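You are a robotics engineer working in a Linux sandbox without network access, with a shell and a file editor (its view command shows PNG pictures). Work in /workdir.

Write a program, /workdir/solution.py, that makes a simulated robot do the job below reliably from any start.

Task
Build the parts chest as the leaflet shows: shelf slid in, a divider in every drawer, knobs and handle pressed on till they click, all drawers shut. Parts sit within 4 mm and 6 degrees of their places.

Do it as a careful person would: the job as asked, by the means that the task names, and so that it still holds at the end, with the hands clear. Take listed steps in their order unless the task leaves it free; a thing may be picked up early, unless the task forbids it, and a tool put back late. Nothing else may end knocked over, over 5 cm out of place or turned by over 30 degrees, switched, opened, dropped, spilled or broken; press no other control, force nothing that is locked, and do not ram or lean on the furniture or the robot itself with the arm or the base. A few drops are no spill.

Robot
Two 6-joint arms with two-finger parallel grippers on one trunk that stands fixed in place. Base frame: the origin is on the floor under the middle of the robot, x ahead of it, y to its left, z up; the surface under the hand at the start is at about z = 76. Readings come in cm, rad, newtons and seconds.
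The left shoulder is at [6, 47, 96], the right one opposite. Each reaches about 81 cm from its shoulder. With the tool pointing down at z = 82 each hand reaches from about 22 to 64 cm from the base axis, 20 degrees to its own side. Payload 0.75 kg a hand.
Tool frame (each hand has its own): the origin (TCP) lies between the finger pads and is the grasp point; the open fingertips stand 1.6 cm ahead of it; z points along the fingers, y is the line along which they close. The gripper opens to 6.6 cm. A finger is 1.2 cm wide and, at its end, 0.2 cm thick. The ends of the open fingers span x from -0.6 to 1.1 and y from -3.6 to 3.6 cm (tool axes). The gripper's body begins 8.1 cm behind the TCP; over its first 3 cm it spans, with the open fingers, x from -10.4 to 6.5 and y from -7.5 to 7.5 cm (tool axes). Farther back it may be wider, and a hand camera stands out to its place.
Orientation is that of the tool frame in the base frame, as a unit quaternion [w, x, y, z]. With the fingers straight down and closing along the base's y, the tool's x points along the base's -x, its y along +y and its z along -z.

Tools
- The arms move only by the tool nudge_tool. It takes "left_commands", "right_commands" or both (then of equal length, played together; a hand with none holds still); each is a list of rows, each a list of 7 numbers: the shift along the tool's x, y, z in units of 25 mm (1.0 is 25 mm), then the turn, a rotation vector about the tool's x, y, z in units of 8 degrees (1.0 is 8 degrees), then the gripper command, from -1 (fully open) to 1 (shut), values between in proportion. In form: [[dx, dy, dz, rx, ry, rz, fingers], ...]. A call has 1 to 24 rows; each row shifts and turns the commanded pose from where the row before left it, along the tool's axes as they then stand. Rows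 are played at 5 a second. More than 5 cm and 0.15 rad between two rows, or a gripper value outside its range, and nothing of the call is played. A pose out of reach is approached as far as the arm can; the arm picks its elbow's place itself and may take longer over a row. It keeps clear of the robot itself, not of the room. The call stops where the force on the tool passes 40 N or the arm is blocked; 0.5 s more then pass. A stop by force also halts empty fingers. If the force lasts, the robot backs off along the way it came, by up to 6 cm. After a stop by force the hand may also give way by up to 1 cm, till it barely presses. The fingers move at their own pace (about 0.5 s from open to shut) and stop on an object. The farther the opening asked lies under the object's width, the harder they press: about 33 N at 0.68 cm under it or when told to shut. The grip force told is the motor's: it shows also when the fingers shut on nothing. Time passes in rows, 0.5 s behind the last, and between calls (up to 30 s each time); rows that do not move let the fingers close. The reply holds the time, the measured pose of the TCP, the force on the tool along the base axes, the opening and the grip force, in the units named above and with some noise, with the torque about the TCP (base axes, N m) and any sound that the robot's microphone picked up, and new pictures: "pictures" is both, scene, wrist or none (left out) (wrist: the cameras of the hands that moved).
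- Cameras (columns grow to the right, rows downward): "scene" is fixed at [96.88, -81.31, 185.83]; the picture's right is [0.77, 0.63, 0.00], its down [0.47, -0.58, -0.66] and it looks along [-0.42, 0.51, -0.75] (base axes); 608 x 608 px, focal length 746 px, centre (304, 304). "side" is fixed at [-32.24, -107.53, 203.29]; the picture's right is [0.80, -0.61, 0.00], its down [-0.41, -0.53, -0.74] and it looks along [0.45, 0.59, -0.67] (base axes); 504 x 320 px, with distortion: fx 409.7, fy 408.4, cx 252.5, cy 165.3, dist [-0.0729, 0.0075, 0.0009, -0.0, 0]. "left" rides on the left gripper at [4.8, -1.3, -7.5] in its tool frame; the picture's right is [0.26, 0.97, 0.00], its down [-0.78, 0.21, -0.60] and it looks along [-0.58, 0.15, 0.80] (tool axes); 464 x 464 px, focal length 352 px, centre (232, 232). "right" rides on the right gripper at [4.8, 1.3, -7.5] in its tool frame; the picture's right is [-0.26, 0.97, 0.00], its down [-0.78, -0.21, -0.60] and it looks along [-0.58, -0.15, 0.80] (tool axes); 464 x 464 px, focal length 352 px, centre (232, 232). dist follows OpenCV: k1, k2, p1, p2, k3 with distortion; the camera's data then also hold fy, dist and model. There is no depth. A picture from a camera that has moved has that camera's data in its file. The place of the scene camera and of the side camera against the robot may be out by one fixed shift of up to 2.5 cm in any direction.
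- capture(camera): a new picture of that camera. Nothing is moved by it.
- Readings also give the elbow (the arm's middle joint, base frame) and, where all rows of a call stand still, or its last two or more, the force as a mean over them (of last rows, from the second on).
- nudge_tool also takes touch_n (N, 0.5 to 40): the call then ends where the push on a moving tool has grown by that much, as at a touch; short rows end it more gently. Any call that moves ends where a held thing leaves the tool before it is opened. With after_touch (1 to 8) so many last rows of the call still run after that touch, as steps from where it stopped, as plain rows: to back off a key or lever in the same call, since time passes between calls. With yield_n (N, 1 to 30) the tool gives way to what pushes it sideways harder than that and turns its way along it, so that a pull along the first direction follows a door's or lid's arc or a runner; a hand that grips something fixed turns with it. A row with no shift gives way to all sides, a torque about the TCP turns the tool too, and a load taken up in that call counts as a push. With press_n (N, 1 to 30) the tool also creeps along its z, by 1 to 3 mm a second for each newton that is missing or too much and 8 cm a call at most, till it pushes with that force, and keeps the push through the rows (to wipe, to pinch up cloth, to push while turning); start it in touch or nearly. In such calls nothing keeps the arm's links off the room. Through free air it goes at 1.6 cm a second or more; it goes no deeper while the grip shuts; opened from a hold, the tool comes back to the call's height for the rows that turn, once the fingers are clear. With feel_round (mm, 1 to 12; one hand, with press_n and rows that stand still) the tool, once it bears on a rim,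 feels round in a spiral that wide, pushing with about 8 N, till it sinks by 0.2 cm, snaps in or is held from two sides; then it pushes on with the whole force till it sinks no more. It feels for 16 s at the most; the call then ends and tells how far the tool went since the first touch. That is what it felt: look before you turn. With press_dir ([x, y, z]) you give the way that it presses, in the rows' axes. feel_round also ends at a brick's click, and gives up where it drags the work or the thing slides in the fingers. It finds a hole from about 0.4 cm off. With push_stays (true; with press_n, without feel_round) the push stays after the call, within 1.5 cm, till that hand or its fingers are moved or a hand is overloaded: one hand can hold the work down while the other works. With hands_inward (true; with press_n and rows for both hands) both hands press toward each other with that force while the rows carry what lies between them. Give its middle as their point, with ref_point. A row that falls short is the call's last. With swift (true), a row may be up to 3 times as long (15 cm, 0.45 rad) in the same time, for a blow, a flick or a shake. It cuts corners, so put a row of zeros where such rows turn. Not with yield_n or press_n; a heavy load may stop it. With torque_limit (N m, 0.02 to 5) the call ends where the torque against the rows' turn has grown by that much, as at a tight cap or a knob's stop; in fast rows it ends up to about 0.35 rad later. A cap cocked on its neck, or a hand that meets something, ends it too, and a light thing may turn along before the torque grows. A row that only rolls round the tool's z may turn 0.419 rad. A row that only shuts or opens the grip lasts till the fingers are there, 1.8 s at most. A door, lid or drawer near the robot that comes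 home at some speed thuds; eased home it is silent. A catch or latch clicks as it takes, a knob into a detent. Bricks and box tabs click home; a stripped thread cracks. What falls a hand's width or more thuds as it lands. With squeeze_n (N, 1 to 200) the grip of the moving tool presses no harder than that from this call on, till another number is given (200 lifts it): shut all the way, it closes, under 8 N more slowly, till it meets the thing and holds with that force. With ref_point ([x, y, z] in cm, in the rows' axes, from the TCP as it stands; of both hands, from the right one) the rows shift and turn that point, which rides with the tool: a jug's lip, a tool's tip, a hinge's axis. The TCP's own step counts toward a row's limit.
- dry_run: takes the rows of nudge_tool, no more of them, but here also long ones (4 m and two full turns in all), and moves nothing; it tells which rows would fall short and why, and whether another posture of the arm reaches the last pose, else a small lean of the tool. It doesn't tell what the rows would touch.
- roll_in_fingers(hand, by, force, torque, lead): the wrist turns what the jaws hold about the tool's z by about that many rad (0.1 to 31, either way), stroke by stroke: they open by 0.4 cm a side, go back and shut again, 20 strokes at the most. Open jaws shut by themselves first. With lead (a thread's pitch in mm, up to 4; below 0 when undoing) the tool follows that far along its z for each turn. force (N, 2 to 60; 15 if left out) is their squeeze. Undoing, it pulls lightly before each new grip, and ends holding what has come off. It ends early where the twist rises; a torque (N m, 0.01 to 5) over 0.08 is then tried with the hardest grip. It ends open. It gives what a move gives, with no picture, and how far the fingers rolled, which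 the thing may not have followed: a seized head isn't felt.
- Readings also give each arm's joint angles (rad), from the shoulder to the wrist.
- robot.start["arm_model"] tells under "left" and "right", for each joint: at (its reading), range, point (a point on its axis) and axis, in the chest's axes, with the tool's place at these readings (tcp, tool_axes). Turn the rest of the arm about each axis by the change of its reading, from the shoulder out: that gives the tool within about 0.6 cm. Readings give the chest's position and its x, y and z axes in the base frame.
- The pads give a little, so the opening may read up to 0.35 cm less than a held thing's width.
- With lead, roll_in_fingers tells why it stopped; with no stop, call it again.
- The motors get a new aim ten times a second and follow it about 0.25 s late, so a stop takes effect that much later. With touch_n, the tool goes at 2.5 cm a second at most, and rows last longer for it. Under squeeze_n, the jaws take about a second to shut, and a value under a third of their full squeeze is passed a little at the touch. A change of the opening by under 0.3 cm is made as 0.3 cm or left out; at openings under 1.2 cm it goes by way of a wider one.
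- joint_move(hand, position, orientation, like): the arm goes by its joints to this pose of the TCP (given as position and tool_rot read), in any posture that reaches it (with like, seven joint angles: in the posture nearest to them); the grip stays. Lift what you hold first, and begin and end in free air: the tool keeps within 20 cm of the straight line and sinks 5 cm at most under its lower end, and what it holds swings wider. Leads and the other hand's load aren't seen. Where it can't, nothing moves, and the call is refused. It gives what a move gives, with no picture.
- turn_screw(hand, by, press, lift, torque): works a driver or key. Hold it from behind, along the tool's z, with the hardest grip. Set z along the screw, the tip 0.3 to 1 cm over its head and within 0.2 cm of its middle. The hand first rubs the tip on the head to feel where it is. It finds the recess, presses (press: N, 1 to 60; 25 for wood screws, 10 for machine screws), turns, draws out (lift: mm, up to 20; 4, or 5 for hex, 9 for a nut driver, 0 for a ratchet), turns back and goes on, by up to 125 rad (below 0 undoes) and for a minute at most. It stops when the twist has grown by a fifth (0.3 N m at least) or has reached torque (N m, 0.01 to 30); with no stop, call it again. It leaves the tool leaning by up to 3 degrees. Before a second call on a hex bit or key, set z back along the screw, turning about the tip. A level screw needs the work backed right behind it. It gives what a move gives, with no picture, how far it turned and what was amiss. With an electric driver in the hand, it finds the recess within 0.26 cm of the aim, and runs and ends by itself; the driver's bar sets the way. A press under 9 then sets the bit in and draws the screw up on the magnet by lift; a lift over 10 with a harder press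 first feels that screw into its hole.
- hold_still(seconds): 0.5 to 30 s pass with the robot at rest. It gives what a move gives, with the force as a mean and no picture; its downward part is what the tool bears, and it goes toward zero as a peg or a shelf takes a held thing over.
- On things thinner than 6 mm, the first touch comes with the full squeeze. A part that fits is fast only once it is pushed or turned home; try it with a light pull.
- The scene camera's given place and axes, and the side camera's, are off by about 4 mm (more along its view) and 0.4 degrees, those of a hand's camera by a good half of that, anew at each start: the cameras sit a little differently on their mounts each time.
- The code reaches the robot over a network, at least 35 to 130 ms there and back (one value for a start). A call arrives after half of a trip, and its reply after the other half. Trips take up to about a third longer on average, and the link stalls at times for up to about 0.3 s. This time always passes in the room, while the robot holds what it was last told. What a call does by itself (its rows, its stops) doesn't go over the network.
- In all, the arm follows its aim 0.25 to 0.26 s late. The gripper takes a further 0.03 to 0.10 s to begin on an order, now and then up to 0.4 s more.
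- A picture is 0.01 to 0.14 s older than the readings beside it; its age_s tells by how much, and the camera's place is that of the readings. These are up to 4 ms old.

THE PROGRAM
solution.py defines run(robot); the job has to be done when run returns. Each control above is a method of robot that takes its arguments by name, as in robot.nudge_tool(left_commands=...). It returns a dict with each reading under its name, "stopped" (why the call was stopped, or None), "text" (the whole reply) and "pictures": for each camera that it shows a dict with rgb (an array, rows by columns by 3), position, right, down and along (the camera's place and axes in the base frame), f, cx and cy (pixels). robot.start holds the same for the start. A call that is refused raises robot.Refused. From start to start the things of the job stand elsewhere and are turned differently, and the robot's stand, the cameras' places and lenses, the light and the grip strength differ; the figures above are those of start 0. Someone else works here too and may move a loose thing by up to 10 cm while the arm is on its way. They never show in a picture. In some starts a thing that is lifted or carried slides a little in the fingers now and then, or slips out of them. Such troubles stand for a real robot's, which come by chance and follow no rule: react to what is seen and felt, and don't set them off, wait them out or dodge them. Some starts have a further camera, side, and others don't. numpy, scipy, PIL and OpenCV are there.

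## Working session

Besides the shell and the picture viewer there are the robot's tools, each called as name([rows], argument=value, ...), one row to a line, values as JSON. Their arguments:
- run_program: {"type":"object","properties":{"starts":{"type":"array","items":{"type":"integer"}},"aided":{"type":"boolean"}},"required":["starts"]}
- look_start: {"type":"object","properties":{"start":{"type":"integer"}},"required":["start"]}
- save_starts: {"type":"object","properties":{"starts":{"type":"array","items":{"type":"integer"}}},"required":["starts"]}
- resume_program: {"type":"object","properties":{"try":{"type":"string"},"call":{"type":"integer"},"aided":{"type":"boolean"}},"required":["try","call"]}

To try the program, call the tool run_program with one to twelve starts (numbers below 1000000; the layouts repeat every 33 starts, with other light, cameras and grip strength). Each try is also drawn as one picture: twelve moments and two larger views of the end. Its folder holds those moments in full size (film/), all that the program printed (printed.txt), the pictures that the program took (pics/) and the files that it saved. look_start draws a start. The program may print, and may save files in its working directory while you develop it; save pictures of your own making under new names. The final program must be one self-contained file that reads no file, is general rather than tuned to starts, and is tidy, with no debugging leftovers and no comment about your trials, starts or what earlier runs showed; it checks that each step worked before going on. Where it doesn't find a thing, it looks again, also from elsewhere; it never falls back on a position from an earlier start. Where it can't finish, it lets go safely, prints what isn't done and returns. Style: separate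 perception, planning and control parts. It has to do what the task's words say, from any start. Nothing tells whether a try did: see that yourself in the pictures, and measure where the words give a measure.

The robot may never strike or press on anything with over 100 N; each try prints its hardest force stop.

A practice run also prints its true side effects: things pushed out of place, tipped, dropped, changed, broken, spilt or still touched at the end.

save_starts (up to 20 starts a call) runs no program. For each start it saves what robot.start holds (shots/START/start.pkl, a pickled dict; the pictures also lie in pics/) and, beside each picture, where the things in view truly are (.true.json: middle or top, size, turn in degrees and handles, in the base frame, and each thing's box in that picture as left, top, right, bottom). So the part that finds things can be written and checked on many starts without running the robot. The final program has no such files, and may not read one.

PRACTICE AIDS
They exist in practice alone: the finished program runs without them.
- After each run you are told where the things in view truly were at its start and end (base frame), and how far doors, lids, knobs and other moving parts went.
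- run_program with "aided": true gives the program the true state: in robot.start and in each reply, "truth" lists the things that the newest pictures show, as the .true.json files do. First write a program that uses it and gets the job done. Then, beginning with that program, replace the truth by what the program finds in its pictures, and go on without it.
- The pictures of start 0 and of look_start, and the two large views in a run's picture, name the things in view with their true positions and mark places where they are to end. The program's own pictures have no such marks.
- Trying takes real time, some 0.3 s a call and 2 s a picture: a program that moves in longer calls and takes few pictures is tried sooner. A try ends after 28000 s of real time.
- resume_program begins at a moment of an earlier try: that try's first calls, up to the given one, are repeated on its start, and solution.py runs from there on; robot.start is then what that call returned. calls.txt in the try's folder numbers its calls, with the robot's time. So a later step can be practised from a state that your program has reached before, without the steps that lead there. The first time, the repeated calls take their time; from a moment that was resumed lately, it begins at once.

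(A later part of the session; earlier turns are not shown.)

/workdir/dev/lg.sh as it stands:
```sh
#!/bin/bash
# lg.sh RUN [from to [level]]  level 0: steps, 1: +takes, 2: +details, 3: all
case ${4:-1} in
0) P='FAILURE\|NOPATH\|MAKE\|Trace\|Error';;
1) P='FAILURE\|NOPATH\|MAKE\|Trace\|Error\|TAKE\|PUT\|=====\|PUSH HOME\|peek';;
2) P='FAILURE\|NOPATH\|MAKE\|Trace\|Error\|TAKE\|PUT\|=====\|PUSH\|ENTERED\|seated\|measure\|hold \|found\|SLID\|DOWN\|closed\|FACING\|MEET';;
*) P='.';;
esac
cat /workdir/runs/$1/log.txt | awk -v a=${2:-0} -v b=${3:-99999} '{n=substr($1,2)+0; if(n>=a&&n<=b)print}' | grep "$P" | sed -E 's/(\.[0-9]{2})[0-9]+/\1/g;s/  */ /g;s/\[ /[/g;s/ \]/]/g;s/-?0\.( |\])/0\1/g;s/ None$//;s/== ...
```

```bash
cd /workdir/dev; W=170 ./lg.sh 024_start33 0 140 2 | head -70
```

```text
20 found leaflet [67.41 9.74 76. 1.91 22.]
20 found case [54.18 7.29 76. -32.99 0]
20 found long strip [42.85 -23.98 76. -1.14 0]
20 found rack [53.34 -24.16 76. -8.36 0]
20 found short strip [41.72 4.42 76. -1.01 0]
20 found divider [54.38 -16.17 76.8 81.45 0]
20 found divider [53.38 -22.49 76.8 81.65 0]
20 found divider [53.83 -19.34 76.8 81.16 0]
20 found divider [52.42 -28.81 76.8 81.19 0]
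20 found divider [52.9 -25.66 76.8 81.57 0]
20 found divider [51.95 -31.99 76.8 81.83 0]
20 found drawer [57.97 22.86 76. 18.57 0]
20 found drawer [45.38 25.43 76. -4.74 0]
20 found drawer [47.39 34.46 76. -5.72 0]
20 found drawer [45.06 42.48 76. -0.22 0]
20 found drawer [60.06 30.99 76. -2.67 0]
20 found drawer [59.63 38.82 76. -7.45 0]
20 found shelf [71.73 -25.75 76.94 -10.21 10.22]
20 found rest [63.6 -24.55 76. -15. 0]
20 found knob [41.87 -9.01 76.8 -84.85 0]
20 found knob [39.34 -42.03 76.8 126.82 0]
20 found knob [48.4 -40.99 76.8 -102.1 0]
20 found knob [38.97 -17.81 76.8 9.51 0]
20 found knob [36.63 -11.88 76.8 -12.42 0]
20 found knob [60.9 -39.25 76.8 128.96 0]
20 found handle [56.78 -8.38 76.62 92.68 93.5]
22 = fitting a shelf cpu8 w55
22 TAKE case left [0 4. 10.07] 330 20 0.0 [54.18 7.29 76. -32.99 0]
23 measure case [54.18 7.22 75.9 -33.5 0.08] [0.03 -0.06 -0.1 -0.08 0.01 -0.51] 0.87 34
27 measure case [54.2 7.21 75.91 -33.41 0.09] [0.03 0 -0.09 -0.08 0.01 0.09] 0.86 29
30 closed 1.31
34 hold case [-1.02 0.83 -0.29 4.05 2.96 -5.73] 0.67 22 1
34 PUT case [53.55 6. 76. 15. 0]
38 hold case [-0.5 0 -0.02 -0.07 2.08 -2.19] 0.75 20 1
42 measure case [53.52 5.74 75.88 14.91 0.1] [-0.32 0.1 -0.12 -0.1 0.03 0.07] 0.85 43
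42 TAKE shelf right [-2.7 -2.79 0.59] 0 40 0 [71.73 -25.75 76.94 -10.21 10.22]
44 measure shelf [71.68 -25.73 77.08 -10.13 10.93] [-0.07 0.01 0.12 0.03 0.72 0.08] 0.94 47
47 measure shelf [71.68 -25.77 77.1 -10.08 10.96] [0 -0.04 0.02 -0.01 0.02 0.05] 0.91 52
54 closed 0.1
57 hold shelf [0.02 0.01 0.05 0.28 -0.43 0.49] 1.0 24 1
71 ENTERED 0.79 of 0.9 [0.13 -0.05]
73 SLID [-2.74 0.21 0.02] -2.63
102 = pushing a shelf home cpu15 w137
102 PUSH HOME shelf left 0 36 0.0 0.59
103 measure case [53.6 5.84 75.9 15.15 0.08] [0.14 0.04 -0.02 0.04 -0.02 0.3] 0.96 93
103 seated shelf [-2.76 0.11 0.13 0 0 0.03] 0.9 52 [-2.71 0.14 0.02]
107 PUSH HOME shelf left 0 36 0.0 0.61
108 measure case [53.53 5.81 75.95 15.07 0.14] [-0.07 -0.01 0.03 0 -0.11 -0.08] 0.93 72
108 seated shelf [-0.08 0.07 0.04 0 0 -0.58] 0.91 53 [-0.15 0.03 0.02]
108 = fitting a divider cpu15 w142
108 TAKE drawer left [2.3 0 1.4] 0 0 0.0 [45.37 25.33 76. -4.59 0]
111 measure drawer [45.4 25.34 76.05 -5.04 0.02] [0.03 0.02 0.05 0.02 0 -0.45] 0.98 33
114 measure drawer [45.4 25.34 76.08 -4.71 0.02] [-0.01 -0.01 0.08 -0.02 0 0.33] 1.0 32
119 closed 5.09
122 hold drawer [-0.06 0.02 -0.05 0.21 0.84 -0.63] 0.82 34 1
122 PUT drawer [41.55 18. 76. 60 0]
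125 hold drawer [0.01 0.02 -0.04 0.2 -0.18 -0.22] 0.82 34 1
129 measure drawer [41.68 17.92 76.06 60.07 0.01] [-0.05 -0.03 0.06 0.01 0 0.19] 0.92 32
129 TAKE drawer right [-2.6 0 2.4] 0 42 0.0 [41.68 17.92 76. 60.07 0]
131 measure drawer [41.92 18.14 75.9 59.66 0.19] [0.31 -0.1 -0.1 -0.08 0.17 -0.41] 0.99 69
136 measure drawer [41.91 18.14 75.92 59.56 0.12] [0 0.01 -0.08 -0.07 0.1 -0.1] 1.0 67
```

```bash
cd /workdir/dev; grep -n "FAILURE" ../runs/024_start33/log.txt | cut -c1-220 | head -12; L=$(grep -n "FAILURE" ../runs/024_start33/log.txt | head -1 | cut -d: -f1); sed -n "$((L-14)),$((L+30))p" ../runs/024_start33/log.txt | cut -c1-170
```

```text
1070:[1376] FAILURE stopped in row 1 (left hand): the held thing left the tool; the commanded pose is now the measured one fit_drawer>shift>carry>put>travel_and_look>travel>go>steer>run cpu99 w1375
1090:[1401] FAILURE no clear path for the left hand regroup>survey>park>go>plan_path>plan_path cpu101 w1415
1095:[1404] FAILURE no clear path for the left hand regroup>withdraw>park>go>plan_path>plan_path cpu101 w1416
1098:[1406] FAILURE the left hand cannot reach [ 41.6  27.3 119. ] regroup>withdraw>move>follow>follow>rows_along>joints_for cpu101 w1417
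1101:[1408] FAILURE the left hand cannot reach [ 39.5  28.4 121.3] regroup>withdraw>move>follow>follow>rows_along>joints_for cpu101 w1418
1104:[1410] FAILURE the left hand cannot reach [ 37.4  29.6 123.3] regroup>withdraw>move>follow>follow>rows_along>joints_for cpu101 w1419
1107:[1411] FAILURE the left hand cannot reach [ 37.3  29.6 123.3] regroup>withdraw>move>follow>follow>rows_along>joints_for cpu101 w1420
[1347] PUSH 13 [43.04 -4.51 87.05] [ 1.7 -8.9  1.9] ['heard: snap']
[1348] PUSH 0 [42.95 -4.52 87.05] [-5.4 -4.8  0.9] []
[1351] PUT drawer [ 51.55  60.    76.   120.     0.  ]
[1356] hold drawer [ 0.03  0.05 -0.02  0.3  -0.42 -0.47] 0.88 79 1
[1360] measure drawer [ 51.46  59.93  75.88 119.07   0.35] [ 0.07  0.1  -0.12  0.12 -0.33 -0.91] 0.87 104
[1360] ===== fitting a drawer cpu98 w1362
[1360] sag [-10  29   4 -23   1  11] [-2  1  2 13 -6 -3]
[1360] TAKE case left [ 0.    4.   10.07] 270 20 0.0 [53.53  5.81 75.92 15.07  0.04]
[1361] measure case [53.43  5.75 75.93 14.99  0.13] [-0.12 -0.03  0.02 -0.01  0.15 -0.08] 0.91 56
[1366] measure case [53.39  5.72 75.95 14.98  0.15] [-0.04 -0.02  0.03  0.01  0.16 -0.01] 0.81 53
[1368] at grip [ 0.03  0.06 -0.06 -0.15  0.3   0.32]
[1369] closed 1.34
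[1373] hold case [-0.05  1.07 -0.42  6.04  0.44  0.39] 0.87 42 1
[1373] PUT case [51.55  8.   76.   15.    0.  ]
[1376] FAILURE stopped in row 1 (left hand): the held thing left the tool; the commanded pose is now the measured one fit_drawer>shift>carry>put>travel_and_look>travel>go
[1400] confirm leaflet [-0.    0.03 -0.   -0.01  0.    0.02] 0.96 82
[1400] confirm long strip [-0.01 -0.02  0.    0.    0.    0.18] 0.96 206
[1400] confirm rack [-0.16 -0.49  0.    0.    0.   -1.76] 0.85 260
[1400] confirm short strip [-0.06 -0.03  0.    0.    0.    0.02] 0.98 130
[1400] confirm drawer [0.   0.11 0.   0.   0.   0.7 ] 0.9 454
[1400] confirm drawer [0.21 0.16 0.   0.   0.   0.96] 0.92 359
[1400] confirm drawer [ 0.15 -0.96  0.    0.    0.   -4.31] 0.49 469
[1400] confirm drawer [0.09 0.09 0.   0.   0.   0.75] 0.98 233
[1400] confirm drawer [0.07 0.16 0.   0.   0.   1.05] 0.92 488
[1400] confirm drawer [-0.05  0.1   0.    0.    0.    0.49] 0.83 502
[1400] confirm rest [-0.1  -0.03  0.    0.    0.   -0.45] 0.9 131
[1400] confirm handle [ 0.   -0.05  0.01  0.55 -0.   -0.03] 0.92 158
[1400] found drawer [ 78.95 -43.62  76.   -85.36   0.  ] [-0.66 72.74  0.    0.    0.   66.12]
[1400] NOPATH left False p[ 51.  22. 103.] z[-0.  0. -1.] q[-0.5  0.6  0.8 -0.   1.8 -0.1] clear[] gap49
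[1400] NOPATH p[ 30.  38. 104.] z[ 0.  0. -1.] q[-0.4 -0.3  2.   0.   1.5 -0.1] clear[1.4] gap65
[1401] NOPATH left False p[ 51.  22. 103.] z[-0.  0. -1.] q[-0.5  0.6  0.8 -0.   1.8 -0.1] clear[] gap48
[1401] NOPATH p[42.  8. 84.] z[ 0.5  0.2 -0.9] q[-1.   0.7  1.4  0.6  1.  -0.7] clear[1.4] gap32
[1401] NOPATH left False p[ 51.  22. 103.] z[-0.  0. -1.] q[-0.5  0.6  0.8 -0.   1.8 -0.1] clear[] gap48
[1401] NOPATH p[ 30.  38. 104.] z[ 0.  0. -1.] q[-0.4 -0.3  2.   0.   1.5 -0.1] clear[1.4] gap60
[1401] FAILURE no clear path for the left hand regroup>survey>park>go>plan_path>plan_path cpu101 w1415
[1403] NOPATH left False p[ 51.  22. 105.] z[-0. -0. -1.] q[-0.5  0.6  0.6 -0.   1.9 -0.1] clear[] gap47
[1403] NOPATH p[ 30.  38. 104.] z[ 0.  0. -1.] q[-0.4 -0.3  2.   0.   1.5 -0.1] clear[1.4] gap60
[1404] NOPATH left False p[ 48.  24. 111.] z[-0. -0. -1.] q[-0.5  0.6  0.6 -0.   2.  -0.1] clear[] gap48
[1404] NOPATH p[ 30.  38. 104.] z[ 0.  0. -1.] q[-0.4 -0.3  2.   0.   1.5 -0.1] clear[1.4] gap60
[1404] FAILURE no clear path for the left hand regroup>withdraw>park>go>plan_path>plan_path cpu101 w1416
[1406] NOPATH left False p[ 46.  25. 113.] z[-0. -0. -1.] q[-0.5  0.5  0.6 -0.   2.  -0.1] clear[] gap49
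[1406] NOPATH p[ 30.  38. 104.] z[ 0.  0. -1.] q[-0.4 -0.3  2.   0.   1.5 -0.1] clear[1.4] gap60
[1406] FAILURE the left hand cannot reach [ 41.6  27.3 119. ] regroup>withdraw>move>follow>follow>rows_along>joints_for cpu101 w1417
[1408] NOPATH left False p[ 45.  25. 115.] z[ 0. -0. -1.] q[-0.5  0.4  0.6 -0.   2.1 -0.1] clear[] gap50
[1408] NOPATH p[ 30.  38. 104.] z[ 0.  0. -1.] q[-0.4 -0.3  2.   0.   1.5 -0.1] clear[1.4] gap60
```

```bash
cd /workdir/dev; for s in 35 42 63 47 48 50 44; do echo == $s; grep "FAILURE" ../runs/024_start$s/log.txt | cut -c1-200; done
```

```text
== 35
[244] FAILURE the drawer has slid in the fingers fit_divider>shift>carry>take>check_hold cpu23 w254
[366] FAILURE the drawer has slid in the fingers fit_divider>shift>carry>take>check_hold cpu32 w391
[716] FAILURE the knob does not go in fit_knob>attempts cpu49 w704
[1238] FAILURE the knob does not go in fit_knob>attempts cpu70 w1257
== 42
[53] FAILURE stopped in row 4 (right hand): the held thing left the tool; the commanded pose is now the measured one fit_shelf>shift>carry>put>travel_and_look>travel>go>follow>follow>run cpu15 w86
[366] FAILURE the drawer is not where it was fit_divider>shift>carry>take>close_on>measure cpu38 w411
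[986] FAILURE the knob does not go in fit_knob>attempts cpu69 w1015
[1238] FAILURE the drawer has slid in the fingers fit_knob>shift>carry>take>check_hold cpu79 w1303
== 63
[981] FAILURE the drawer has slid in the fingers fit_knob>check_hold cpu59 w951
[1138] FAILURE the knob does not go in fit_knob>attempts cpu65 w1108
[1456] FAILURE the case is not where it was fit_drawer>shift>carry>take>close_on>measure cpu82 w1471
== 47
== 48
[1380] FAILURE the handle is not where it was fit_handle>fetch>shift>carry>put>measure cpu95 w1459
== 50
[870] FAILURE stopped in row 3 (right hand): the held thing left the tool; the commanded pose is now the measured one fit_knob>fetch>take>steer>move>follow>follow>run cpu58 w855
[1520] FAILURE the case is not seen where it was fit_drawer>slide_in>enter>attempts>sight cpu102 w1578
== 44
[1412] FAILURE the case is not seen where it was fit_drawer>slide_in>enter>attempts>sight cpu89 w1378
```

```bash
cd /workdir/runs; for d in 02[0-4]_start*; do echo "$d takes case $(grep -c 'TAKE case' $d/log.txt) drawer $(grep -c 'TAKE drawer' $d/log.txt) knob $(grep -c 'TAKE knob' $d/log.txt) left_tool $(grep -c 'left the tool' $d/log.txt) slid $(grep -c 'has slid' $d/log.txt)"; done; grep -h "hold case" 024_start*/log.txt | cut -c1-110 | tr -s ' ' | head -50
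```

```text
020_start27 takes case 0 drawer 12 knob 0 left_tool 0 slid 0
020_start4 takes case 2 drawer 11 knob 0 left_tool 0 slid 0
021_start1 takes case 0 drawer 16 knob 3 left_tool 0 slid 0
021_start10 takes case 1 drawer 0 knob 0 left_tool 0 slid 0
021_start27 takes case 0 drawer 15 knob 0 left_tool 0 slid 0
021_start4 takes case 1 drawer 17 knob 22 left_tool 0 slid 1
022_start1 takes case 1 drawer 22 knob 9 left_tool 0 slid 0
022_start10 takes case 3 drawer 28 knob 15 left_tool 0 slid 0
022_start11 takes case 0 drawer 27 knob 17 left_tool 0 slid 0
022_start15 takes case 3 drawer 20 knob 10 left_tool 0 slid 0
022_start27 takes case 1 drawer 28 knob 10 left_tool 0 slid 0
022_start4 takes case 3 drawer 19 knob 9 left_tool 0 slid 0
023_start14 takes case 0 drawer 21 knob 7 left_tool 0 slid 0
023_start15 takes case 0 drawer 19 knob 9 left_tool 0 slid 0
023_start17 takes case 2 drawer 22 knob 13 left_tool 0 slid 0
023_start2 takes case 3 drawer 18 knob 10 left_tool 0 slid 0
023_start30 takes case 7 drawer 17 knob 10 left_tool 2 slid 0
023_start4 takes case 8 drawer 24 knob 10 left_tool 0 slid 0
023_start9 takes case 3 drawer 10 knob 0 left_tool 0 slid 0
024_start33 takes case 2 drawer 30 knob 7 left_tool 1 slid 0
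024_start35 takes case 2 drawer 29 knob 12 left_tool 0 slid 2
024_start42 takes case 4 drawer 26 knob 11 left_tool 1 slid 1
024_start44 takes case 1 drawer 25 knob 10 left_tool 0 slid 0
024_start47 takes case 1 drawer 26 knob 7 left_tool 0 slid 0
024_start48 takes case 1 drawer 24 knob 11 left_tool 0 slid 0
024_start50 takes case 4 drawer 25 knob 9 left_tool 1 slid 0
024_start63 takes case 4 drawer 36 knob 10 left_tool 0 slid 1
[34] hold case [-1.02 0.83 -0.29 4.05 2.96 -5.73] 0.67 22 1
[38] hold case [-0.5 -0. -0.02 -0.07 2.08 -2.19] 0.75 20 1
[1373] hold case [-0.05 1.07 -0.42 6.04 0.44 0.39] 0.87 42 1
[1393] hold case [-0.21 -1.13 -0.35 -5.54 3.23 -6.51] 0.79 41 1
[1397] hold case [-0.41 0.5 0.29 3.81 2.08 -1.36] 0.78 41 1
[1519] hold case [-0.32 -1.18 -0.34 -6.19 4.09 -6.75] 0.83 41 1
[1524] hold case [-0.32 -0.77 -0.13 -2.75 1.13 -0.84] 0.64 38 1
[52] hold case [-0.03 -0.48 -0.18 -2.58 0.23 0.06] 0.91 23 1
[91] hold case [-0.19 -0.18 -0.04 -0.71 0.87 0.08] 0.86 45 1
[95] hold case [ 0. -0.12 -0.05 -0.65 -0.02 -0.13] 0.87 46 1
[554] hold case [-0.2 -0.35 -0.17 -2.42 0.73 0.81] 0.82 42 1
[559] hold case [ 0.13 -1.97 -0.85 -11.12 -0.69 -0.28] 0.91 35 1
[1392] hold case [-0.13 -0.41 -0.13 -2.26 0.63 0.04] 0.8 43 1
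[1397] hold case [ 0.14 -0.77 -0.47 -5.04 -0.52 -0.05] 0.78 38 1
[1149] hold case [-0.22 -1.55 -0.38 -6.9 2.73 -6.94] 0.77 49 1
[1154] hold case [ -1. -2.08 -0.51 -11.69 5.45 -0.81] 0.88 56 1
[1040] hold case [-0.15 -1.76 -0.41 -8.62 2.5 -6.77] 0.85 45 1
[1045] hold case [ -0.7 -1.89 -0.63 -10.63 3.69 0.19] 0.77 52 1
[1052] hold case [-0.12 1.13 -0.36 5.99 2.79 6.72] 0.83 40 1
[1057] hold case [-0.82 1.81 -0.56 9.35 3.93 0.53] 0.83 45 1
[38] hold case [-0.4 0.11 -0.09 1.25 -0.86 -6.77] 0.85 33 1
[43] hold case [-0.03 0.43 -0.18 2.3 -0.11 -0.79] 0.84 31 1
[64] hold case [-0.04 -0.62 -0.19 -3.47 2.64 -6.65] 0.86 59 1
[69] hold case [-0.11 -0.47 -0.18 -2.54 0.77 -0.75] 0.91 56 1
[1138] hold case [-0. 0.74 -0.17 3.95 2.28 6.68] 0.75 44 1
[1143] hold case [-0.82 2.46 -0.75 13.11 4.44 0.81] 0.8 52 1
[1238] hold case [-0.19 0.78 -0.14 3.86 3.35 7.21] 0.79 52 1
[1243] hold case [-0.33 1.21 -0.38 6.37 1.52 0.47] 0.78 47 1
[39] hold case [-1.12 0.64 -0.23 3.43 3.77 -6.8 ] 0.67 39 1
[43] hold case [-0.52 0.16 -0.07 0.67 2.46 -1.31] 0.68 42 1
[1446] hold case [-0.07 1.55 -0.53 8.67 0.24 -0.11] 0.84 40 1
[1451] hold case [ 0.14 1.83 -0.6 9.25 -0.67 0.61] 0.52 41 1
[1495] hold case [-1.25 0.72 -0.18 3.82 4.32 -6.46] 0.75 27 1
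[1498] hold case [-0.82 0.25 -0.08 1.15 4.05 -1.76] 0.8 27 1
```

```bash
cd /workdir/dev; cat t_calls.py; python3 t_calls.py 024_start33 1367:1378; python3 t_calls.py 024_start42 44:55; W=150 ./lg.sh 024_start42 20 130 2 | grep -v found | head -40
```

```text
from lib import *
D=pickle.load(open(sorted(glob.glob('/workdir/runs/'+sys.argv[1]+'*'))[0]+'/dump.pkl','rb'))
for i in eval('np.r_['+sys.argv[2]+']'):
    if i>len(D['calls']): break
    n,kw,r=D['calls'][i-1]
    for s in SIDES:
        if s+'_commands' in kw: print(i,s[0],len(kw[s+'_commands']),r['clock'],r[s+'_position'],r[s+'_opening'],r[s+'_gripper_force'],r[s+'_wrist_force'],r['stopped'] or '',[l[:60] for l in r['text'].splitlines() if 'heard' in l] or '')
1367 l 3 1994.4 [52.33, 10.71, 87.88] 3.2 0.1 [1.2, -0.6, 2.8]  
1368 l 1 1995.2 [52.25, 10.83, 87.65] 3.17 0.1 [-6.3, 5.8, 2.2]  
1369 l 1 1996.2 [52.23, 10.81, 87.65] 1.34 32.9 [0.3, 0.4, 4.6]  
1370 l 3 1997.4 [51.94, 11.1, 88.1] 1.34 32.7 [1.6, -0.8, -7.8]  
1371 l 1 1998.3 [52.0, 10.83, 88.72] 1.34 32.7 [0.5, -0.2, -8.2]  
1372 l 1 1999.1 [52.26, 10.64, 89.41] 1.34 33.0 [6.1, -5.0, -6.1]  
1373 l 1 1999.9 [52.24, 10.64, 89.44] 1.34 33.5 [3.0, -1.7, -7.7]  
1374 l 3 2001.2 [52.2, 10.83, 94.43] 1.34 32.6 [-0.2, 0.3, -7.6]  
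1375 l 3 2002.6 [50.28, 13.18, 97.62] 1.34 32.7 [12.3, -7.8, -2.7]  
1376 l 1 2003.6 [50.21, 13.04, 98.58] 0.0 25.4 [-2.8, 1.3, -1.1] stopped in row 1 (left hand): the held thing left the tool; the commanded pose is now the measured one 
1377 r 2 2004.6 [30.83, -37.8, 103.59] 3.23 0.1 [-4.3, -3.7, -3.2]  
44 r 3 134.0 [55.56, -25.08, 89.65] 3.24 0.1 [1.6, -0.5, 2.8]  
45 r 1 134.9 [55.29, -25.09, 89.31] 3.24 0.1 [-3.6, -2.3, 0.8]  
46 r 1 135.7 [55.28, -25.09, 89.29] 3.24 0.0 [-3.1, -2.9, 1.2]  
47 r 3 136.9 [55.2, -24.99, 87.52] 3.24 0.0 [-1.4, 0.0, 1.4]  
48 r 1 138.0 [55.24, -24.98, 87.5] 1.36 30.5 [5.1, 2.2, 5.4]  
49 r 3 139.2 [54.85, -25.19, 88.36] 1.36 30.0 [1.3, 1.1, -8.5]  
50 r 1 140.0 [55.08, -25.06, 89.04] 1.36 29.9 [0.7, 0.4, -7.0]  
51 r 1 140.9 [55.24, -25.02, 89.45] 1.36 30.0 [0.7, -0.1, -8.3]  
52 r 1 141.7 [55.25, -25.02, 89.49] 1.36 29.6 [0.1, -0.4, -6.4]  
53 r 4 143.7 [55.34, -25.02, 97.83] 0.0 21.2 [2.4, 2.4, 1.1] stopped in row 4 (right hand): the held thing left the tool; the commanded pose is now the measured one 
54 r 1 144.7 [55.34, -25.02, 97.83] 3.2 0.0 [4.2, 1.6, 1.6]  
22 = fitting a shelf cpu8 w53
22 MAKE ROOM for case handle
22 TAKE handle right [1.75 4. 0.26] 0 25.0 0.0 [48.22 -5.23 76.62 -129.9 93.5]
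23 measure handle [47.71 -5.28 76.63 -96.96 92.18] [0.03 0.36 0.37 1.18 1.33 -1.41] 0.92 32
26 measure handle [47.64 -5.28 76.72 -92.34 92.51] [0.1 0.06 0.04 0.24 1. -1.84] 0.88 28
32 closed 0.72
34 hold handle [-0.43 0.14 -0.89 0.93 -1.3 -0.02] 0.83 21 1
34 PUT handle [51.52 -57.79 76.62 -120 93.5]
38 hold handle [0.44 -0.04 0.19 -0.38 -5.42 0.54] 0.92 19 1
42 measure handle [51.66 -57.74 76.48 -150.77 93.09] [-0.14 -0.08 -0.03 -1.11 0.43 1.81] 0.87 37
42 TAKE case right [0 -4. 9.9] 270 0 0.0 [54.93 -20.39 76. 5.5 0]
43 measure case [55.02 -20.35 75.93 4.72 0.11] [0.09 0.03 -0.07 0.11 0.03 -0.77] 0.96 26
46 measure case [54.99 -20.37 75.94 5.42 0.15] [-0.03 -0.02 -0.06 0.14 0.06 0.7] 0.9 25
48 closed 1.36
52 hold case [-0.03 -0.48 -0.18 -2.58 0.23 0.06] 0.91 23 1
52 PUT case [50.25 -12. 76. 0 0]
53 FAILURE stopped in row 4 (right hand): the held thing left the tool; the commanded pose is now the measured one fit_shelf>shift>carry>put>travel_an
79 = fitting a shelf cpu17 w124
79 TAKE case right [0 -4. 9.9] 90 0 0.0 [54.18 -23.19 76. 11.94 0]
80 measure case [54.19 -23.22 75.93 12.03 0.17] [0 -0.04 -0.07 -0.13 0.11 0.09] 0.87 53
83 measure case [54.2 -23.22 75.94 11.99 0.17] [0.01 0 -0.06 -0.13 0.11 -0.04] 0.89 53
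87 closed 1.36
91 hold case [-0.19 -0.18 -0.04 -0.71 0.87 0.08] 0.86 45 1
91 PUT case [50.25 -14. 76. 0 0]
95 hold case [0 -0.12 -0.05 -0.65 -0.02 -0.13] 0.87 46 1
99 measure case [50.35 -14.04 75.89 -0.71 0.12] [-0.31 0.01 -0.11 -0.06 0.11 -0.59] 0.91 54
99 TAKE shelf right [-2.7 2.79 0.48] 0 25 0 [61.61 -43.58 77.53 2.62 1.57]
102 measure shelf [61.51 -43.57 77.59 2.33 0.23] [-0.1 0.02 0.06 -0.61 1.54 -0.29] 0.88 51
105 measure shelf [61.53 -43.58 77.61 2.25 0.4] [0.01 -0.01 0.02 -0.17 -0.01 -0.08] 0.87 47
107 closed 0.12
110 hold shelf [0.11 0.01 0.01 0.08 -0.2 -0.09] 0.8 25 1
128 ENTERED 0.73 of 0.9 [0.15 0.02]
130 SLID [-2.68 -0.08 0.15] -2.50
```

```bash
cd /workdir/dev; cat src/00* src/10*; sed -n 1,125p src/20*
```

```text
"""Builds the parts chest: shelf, six dividers, six knobs, six drawers and the handle, in this order."""

import collections
import contextlib
import copy
import functools
import itertools
import math

import cv2
import numpy as np

cv2.setNumThreads(1)


class Failure(Exception):
    """A step did not work."""
# ---------------------------------------------------------------------------
# Geometry: poses are 4 x 4 matrices, lengths are in cm, angles in rad
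# ---------------------------------------------------------------------------

X, Y, Z = np.eye(3)
DEG = math.pi / 180
TABLE_Z = 76.0


def rotation(vector):
    return cv2.Rodrigues(np.asarray(vector, float))[0]


def rotation_vector(matrix):
    axis = 0.5 * np.array([matrix[2, 1] - matrix[1, 2], matrix[0, 2] - matrix[2, 0],
                           matrix[1, 0] - matrix[0, 1]])
    sine, cosine = np.linalg.norm(axis), 0.5 * (np.trace(matrix) - 1)
    if cosine < -0.99:
        return cv2.Rodrigues(np.ascontiguousarray(matrix))[0].ravel()
    return axis * (math.atan2(sine, cosine) / sine if sine > 1e-9 else 1.0)


def quaternion_matrix(q):
    w, x, y, z = np.asarray(q, float) / np.linalg.norm(q)
    return np.array([[1 - 2 * (y * y + z * z), 2 * (x * y - w * z), 2 * (x * z + w * y)],
                     [2 * (x * y + w * z), 1 - 2 * (x * x + z * z), 2 * (y * z - w * x)],
                     [2 * (x * z - w * y), 2 * (y * z + w * x), 1 - 2 * (x * x + y * y)]])


def rot_x(angle):
    c, s = math.cos(angle), math.sin(angle)
    return np.array([[1.0, 0, 0], [0, c, -s], [0, s, c]])


def rot_y(angle):
    c, s = math.cos(angle), math.sin(angle)
    return np.array([[c, 0, s], [0, 1.0, 0], [-s, 0, c]])


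def rot_z(angle):
    c, s = math.cos(angle), math.sin(angle)
    return np.array([[c, -s, 0], [s, c, 0], [0, 0, 1.0]])


def pose(position=(0, 0, 0), axes=None):
    result = np.eye(4)
    result[:3, 3] = position
    if axes is not None:
        result[:3, :3] = axes
    return result


def flat_pose(x, y, yaw, z=TABLE_Z):
    return pose((x, y, z), rot_z(yaw))


def inverse(frame):
    return pose(-frame[:3, :3].T @ frame[:3, 3], frame[:3, :3].T)


def apply(frame, points):
    return np.asarray(points, float) @ frame[:3, :3].T + frame[:3, 3]


def apply_each(frames, points):
    """The points as each of many frames places them."""
    return (frames[:, :3, :3] @ points.T + frames[:, :3, 3:]).transpose(0, 2, 1)


def shifted(frames, offset):
    result = np.array(frames)
    result[..., :3, 3] += offset
    return result


def turned(frame, angle=math.pi):
    return frame @ pose(axes=rot_z(angle))


def distance(first, second):
    return float(np.linalg.norm(first[:3, 3] - second[:3, 3]))


def nudged(frame, twist):
    """The frame shifted and turned about its own origin, both along the outer axes."""
    return pose(frame[:3, 3] + twist[:3], rotation(twist[3:]) @ frame[:3, :3])


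def difference(start, end):
    """The twist for which nudged(start, twist) is end."""
    return np.r_[end[:3, 3] - start[:3, 3], rotation_vector(end[:3, :3] @ start[:3, :3].T)]


def along_bench(start, end):
    """The start moved to the end as far as sliding and turning on a level does that."""
    return nudged(start, difference(start, end) * (1, 1, 0, 0, 0, 1))


def ramp(values, start, end):
    return np.clip((values - start) / (end - start), 0, 1)


def unit(vector):
    return np.asarray(vector, float) / np.linalg.norm(vector)


def cross(a, b):
    return np.stack([a[..., 1] * b[..., 2] - a[..., 2] * b[..., 1],
                     a[..., 2] * b[..., 0] - a[..., 0] * b[..., 2],
                     a[..., 0] * b[..., 1] - a[..., 1] * b[..., 0]], -1)


def tool_axes(yaw=0.0, pitch=0.0, lean=0.0):
    """Fingers down, the camera looking toward yaw; pitch swings them that way, lean to its left."""
    return rot_z(yaw) @ rot_x(lean) @ rot_y(-pitch) @ np.diag([-1.0, 1.0, -1.0])
# ---------------------------------------------------------------------------
# Kinematics
# ---------------------------------------------------------------------------

SIDES = ("left", "right")
UPPER_ARM = np.array([5.955, 0.0, 30.0])
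FOREARM = 30.0
HAND_LENGTH = 19.98
JOINT_LOW = np.array([-3.0, -1.75, 0.36, -2.98, -1.78, -2.98])
JOINT_HIGH = np.array([3.0, 1.19, 3.0, 2.98, 2.14, 2.98])

# Sections of a finger from its tip back: z, least and most x, inner and outer y beyond half the opening
FINGER = np.array([(1.6, -0.1, 0.88, 0.0, 0.12), (-3.3, -1.85, 1.9, 0.5, 2.3), (-4.0, -2.15, 2.6, 0.55, 2.6),
                   (-4.7, -2.5, 2.9, 0.6, 2.8), (-5.7, -2.9, 2.8, 0.6, 2.8), (-7.7, -2.2, 2.2, 0.6, 2.8)])
FINGERTIP = np.array([0.4, 0.0, 1.58])
# Centres of the balls that cover the gripper's rail, cameras, motor and wrist
BALL_RADIUS = 1.5
BALLS = np.array([(x, y, -9.1) for x in (-2.4, 0.8) for y in np.linspace(-6.3, 6.3, 6)]
                 + [(x, side * y, z) for side in (1, -1) for x, y, z in (
                     (5.3, 1.5, -8.7), (3.2, 1.5, -9.5), (-5.5, 1.8, -10.9), (-8.0, 1.8, -10.9), (-10.6, 1.8, -10.9),
                     (-10.6, 1.8, -13.0), (-2.7, 1.8, -15.5), (0.7, 1.8, -12.5), (0.7, 1.8, -15.5),
                     (-2.3, 2.3, -20.0), (2.3, 2.3, -20.0))])


@functools.lru_cache
def finger_points(opening):
    """Points along the fingers' outer edges."""
    depths = np.array([1.6, 0.7, -0.4, -1.7, -3.3, -4.7, -6.2])
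    low, high, _, outer = (np.interp(-depths, -FINGER[:, 0], column) for column in FINGER.T[1:])
    return np.vstack([np.c_[x, side * (opening / 2 + outer), depths] for x in (low, high) for side in (1, -1)])


def finger_corners(section, opening, side):
    z, low, high, inner, outer = section
    return np.array([(x, side * (opening / 2 + y), z) for x in (low, high) for y in (inner, outer)])


class Arm:
    """One arm's chain, what calibration finds about it, and how often each grip has failed with it."""

    def __init__(self, side, start):
        self.side = side
        self.sign = 1.0 if side == "left" else -1.0
        shoulder = np.array(start["arm_model"][side]["point"][1], float)
        self.shoulder = np.round(shoulder + start["chest position"], 1)
        self.joint_signs = np.array([-self.sign, 1, 1, -self.sign, 1, -self.sign])
        along = unit([-0.577, 0.1527 * self.sign, 0.8024])
        right = unit(np.cross(along, Z) * self.sign) * self.sign
        self.nominal_mount = pose((4.77, -1.26 * self.sign, -7.505),
                                  np.c_[right, np.cross(along, right), along])
        self.set_calibration(np.zeros(12))
        self.bench_colour = np.ones(3)
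        self.setbacks = collections.Counter()

    def set_calibration(self, values):
        self.calibration = np.array(values, float)
        self.offsets = self.calibration[:6]
        self.mount = nudged(self.nominal_mount, self.calibration[6:])

    def chain(self, q):
        """The tool's pose, the joints' axes and a point on each axis."""
        base = rot_z(q[0])
        elbow = self.shoulder + base @ rot_y(q[1]) @ UPPER_ARM
        forearm = base @ rot_y(q[1] + q[2])
        wrist = elbow + forearm[:, 2] * FOREARM
        rolled = forearm @ rot_z(q[3])
        hand = rolled @ rot_y(q[4])
        axes = np.array([Z, base[:, 1], base[:, 1], forearm[:, 2], rolled[:, 1], hand[:, 2]])
        points = np.array([self.shoulder, self.shoulder, elbow, wrist, wrist, wrist])
        return pose(wrist + hand[:, 2] * HAND_LENGTH, hand @ rot_z(q[5])), axes, points

    def forward(self, q):
        return self.chain(q)[0]

    def jacobian(self, q, point=None):
        tool, axes, points = self.chain(q)
        point = tool[:3, 3] if point is None else point
        return np.vstack([cross(axes, point - points).T, axes.T])

    def solve(self, tools):
        """Joint angles, with the wrist bent downward, for any array of poses; NaN where out of reach."""
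        wrist = tools[..., :3, 3] - HAND_LENGTH * tools[..., :3, 2] - self.shoulder
        radius, height = np.hypot(wrist[..., 0], wrist[..., 1]), wrist[..., 2]
        upper, crank = math.hypot(UPPER_ARM[0], UPPER_ARM[2]), math.atan2(UPPER_ARM[0], UPPER_ARM[2])
        cosine = (radius ** 2 + height ** 2 - upper ** 2 - FOREARM ** 2) / (2 * upper * FOREARM)
        bend = np.arccos(np.where(np.abs(cosine) <= 1, cosine, np.nan))
        swing = np.arctan2(wrist[..., 1], wrist[..., 0])
        slope = np.arctan2(radius, height) - np.arctan2(FOREARM * np.sin(bend), upper + FOREARM * cosine) + bend
        outward = np.cos(swing)[..., None] * tools[..., 0, :3] + np.sin(swing)[..., None] * tools[..., 1, :3]
        across = np.cos(swing)[..., None] * tools[..., 1, :3] - np.sin(swing)[..., None] * tools[..., 0, :3]
        along = np.sin(slope)[..., None] * outward + np.cos(slope)[..., None] * tools[..., 2, :3]
        below = np.cos(slope) * outward[..., 2] - np.sin(slope) * tools[..., 2, 2]
        return np.stack([swing, slope - bend - crank, bend + crank, np.arctan2(across[..., 2], below),
                         np.arccos(np.clip(along[..., 2], -1, 1)), np.arctan2(along[..., 1], -along[..., 0])], -1)

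    def room(self, q):
        """How far the joint that is nearest to a limit is from it."""
        motors = q - self.offsets
        return np.nan_to_num(np.minimum(motors - JOINT_LOW, JOINT_HIGH - motors).min(-1), nan=-1)

    def strain(self, tools):
        """How awkward poses are: 0 when easy, some units near the limits and infinite beyond them."""
        q = self.solve(tools)
        room = self.room(q)
        awkward = (3 * ramp(room, 0.45, 0.08) + 6 * ramp(q[..., 2], 0.7, 0.44) + 3 * ramp(q[..., 4], 0.6, 0.2) ** 2
                   + 2 * ramp(np.abs(q[..., 3]), 1.0, 2.0))
        return np.where((room > 0.08) & (q[..., 4] > 0.2) & (np.abs(q[..., 3]) < 2.0), awkward, np.inf)

    def within_reach(self, tool, radius=59.2):
        """The pose, drawn level toward the shoulder if it is too far from it."""
        wrist = tool[:3, 3] - HAND_LENGTH * tool[:3, 2] - self.shoulder
        excess = math.hypot(wrist[0], wrist[1]) - math.sqrt(max(radius ** 2 - wrist[2] ** 2, 0))
        return shifted(tool, -max(excess, 0) * unit(wrist * (1, 1, 0)))

    def motor_angles(self, reply):
        """The joint readings, sharpened with the finer readings of the tool and the elbow."""
        q = np.array(reply[self.side + "_joint angles"], float)[[0, 1, 3, 4, 5, 6]] * self.joint_signs
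        tool, axes, points = self.chain(q)
        told = pose(reply[self.side + "_position"], quaternion_matrix(reply[self.side + "_tool_rot"]))
        elbow = np.zeros((3, 6))
        elbow[:, :2] = cross(axes[:2], points[2] - points[:2]).T
        rows = np.vstack([self.jacobian(q), elbow, np.eye(6)])
        misses = np.r_[difference(tool, told), reply[self.side + "_elbow"] - points[2], np.zeros(6)]
        weights = 1 / np.repeat([0.01, 0.001, 0.02, 0.0006, 0.0006], 3)
        return q + np.linalg.lstsq(rows * weights[:, None], misses * weights, rcond=None)[0]
```

```bash
cd /workdir/runs; for d in 02[2-4]_start*; do awk '/TAKE case/{g=$0; sub(/.*TAKE case [a-z]* \[/,"",g); split(g,a,"]"); split(a[2],b," "); split(a[1],c," "); n=0} /hold case/{if(n++==0){h=$0; sub(/.*hold case \[/,"",h); split(h,e,"]"); split(e[1],f," "); print b[1], b[2], c[2], f[4], f[5], f[6]}}' $d/log.txt; done | sort -n | awk '{printf "%s | ", $0; if(NR%4==0) print ""}'; cat /workdir/dev/src/40* | sed -n '/^def fit_widely/,/^def /p'
```

```text
30 35 -4. -0.01 -0.72 1.09 | 30 35 -4. -0.24 -0.25 2.05 | 30 35 -4. -0.42 -1.9 2.06 | 30 35 -4. -1.31 -1.42 1.25 | 
60 20 -4. -3.47 2.64 -6.65 | 60 35 -4. -0.51 -0.74 -2.75 | 60 35 -4. -0.98 0.84 -3.45 | 60 35 -4. -5.54 3.23 -6.51 | 
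60 35 -4. -6.19 4.09 -6.75 | 60 35 -4. -6.9 2.73 -6.94 | 60 35 -4. -8.62 2.5 -6.77 | 90 0 -4. -0.71 0.87 0.08 | 
90 0 -4. -1.71 0.52 -0. | 90 0 4. -0.32 0.59 1.23 | 90 0 4. -4.13 2.76 0.34 | 90 0 4. 0.81 0.91 1.2 | 
90 20 -4. -0.07 0.56 -0.13 | 90 20 -4. -0.32 1.19 0.14 | 90 20 -4. -1.01 0.56 0.98 | 90 20 -4. -1.41 0.11 0.49 | 
90 20 -4. -2.26 0.63 0.04 | 90 20 -4. -2.42 0.73 0.81 | 90 20 -4. 0.3 0.26 -0.36 | 90 20 -4. 0.77 0.3 0.07 | 
90 35 -4. -0.31 0.05 -0.04 | 90 35 -4. -1.35 -0.06 0.14 | 90 35 -4. 1.11 0.32 -0.08 | 90 35 -4. 1.38 0.81 0.18 | 
240 20 4. -0.71 -0.93 -6.07 | 240 20 4. 1.25 -0.86 -6.77 | 240 20 4. 3.65 -2.94 -5.27 | 270 0 -4. -0.22 0.7 -0.9 | 
270 0 -4. -0.41 0.53 -0.96 | 270 0 -4. -2.58 0.23 0.06 | 270 20 4. -0.13 0.72 -0.01 | 270 20 4. 2.63 0.96 0.6 | 
270 20 4. 6.04 0.44 0.39 | 270 35 4. -0.35 1.1 0.38 | 270 35 4. 0.82 0.46 0.25 | 270 35 4. 8.67 0.24 -0.11 | 
300 20 4. -0.25 1.11 2.71 | 300 20 4. 0.87 1.36 3.17 | 300 20 4. 1.31 1.49 3.37 | 300 20 4. 3.86 3.35 7.21 | 
300 35 4. 3.95 2.28 6.68 | 300 35 4. 5.99 2.79 6.72 | 330 20 4. 3.82 4.32 -6.46 | 330 20 4. 4.05 2.96 -5.73 | 
330 35 4. 3.43 3.77 -6.8 | def fit_widely(shape, frame, views, ways, others=()):
    """Like fit_edges, but a poor fit is tried again from farther off."""
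    fit = fit_edges(shape, frame, views, ways, others)
    if fit[1] >= 0.86 or fit[2] < 12:
        return fit
    _, spreads, axes = np.linalg.svd(np.array(ways)[:, :3])
    wider = [fit_edges(shape, shifted(frame, 3.5 * spreads * bearing @ axes), views, ways, others) for bearing in BEARINGS]
    wider.append(fit_edges(shape, frame, views, ways, others, (2.2, 0.6, 0.2), 640))
    return max((wide for wide in wider if wide[1] > fit[1] + 0.08 and wide[2] > 0.6 * fit[2]),
               key=lambda wide: wide[1], default=fit)


def fit_together(sightings):
```

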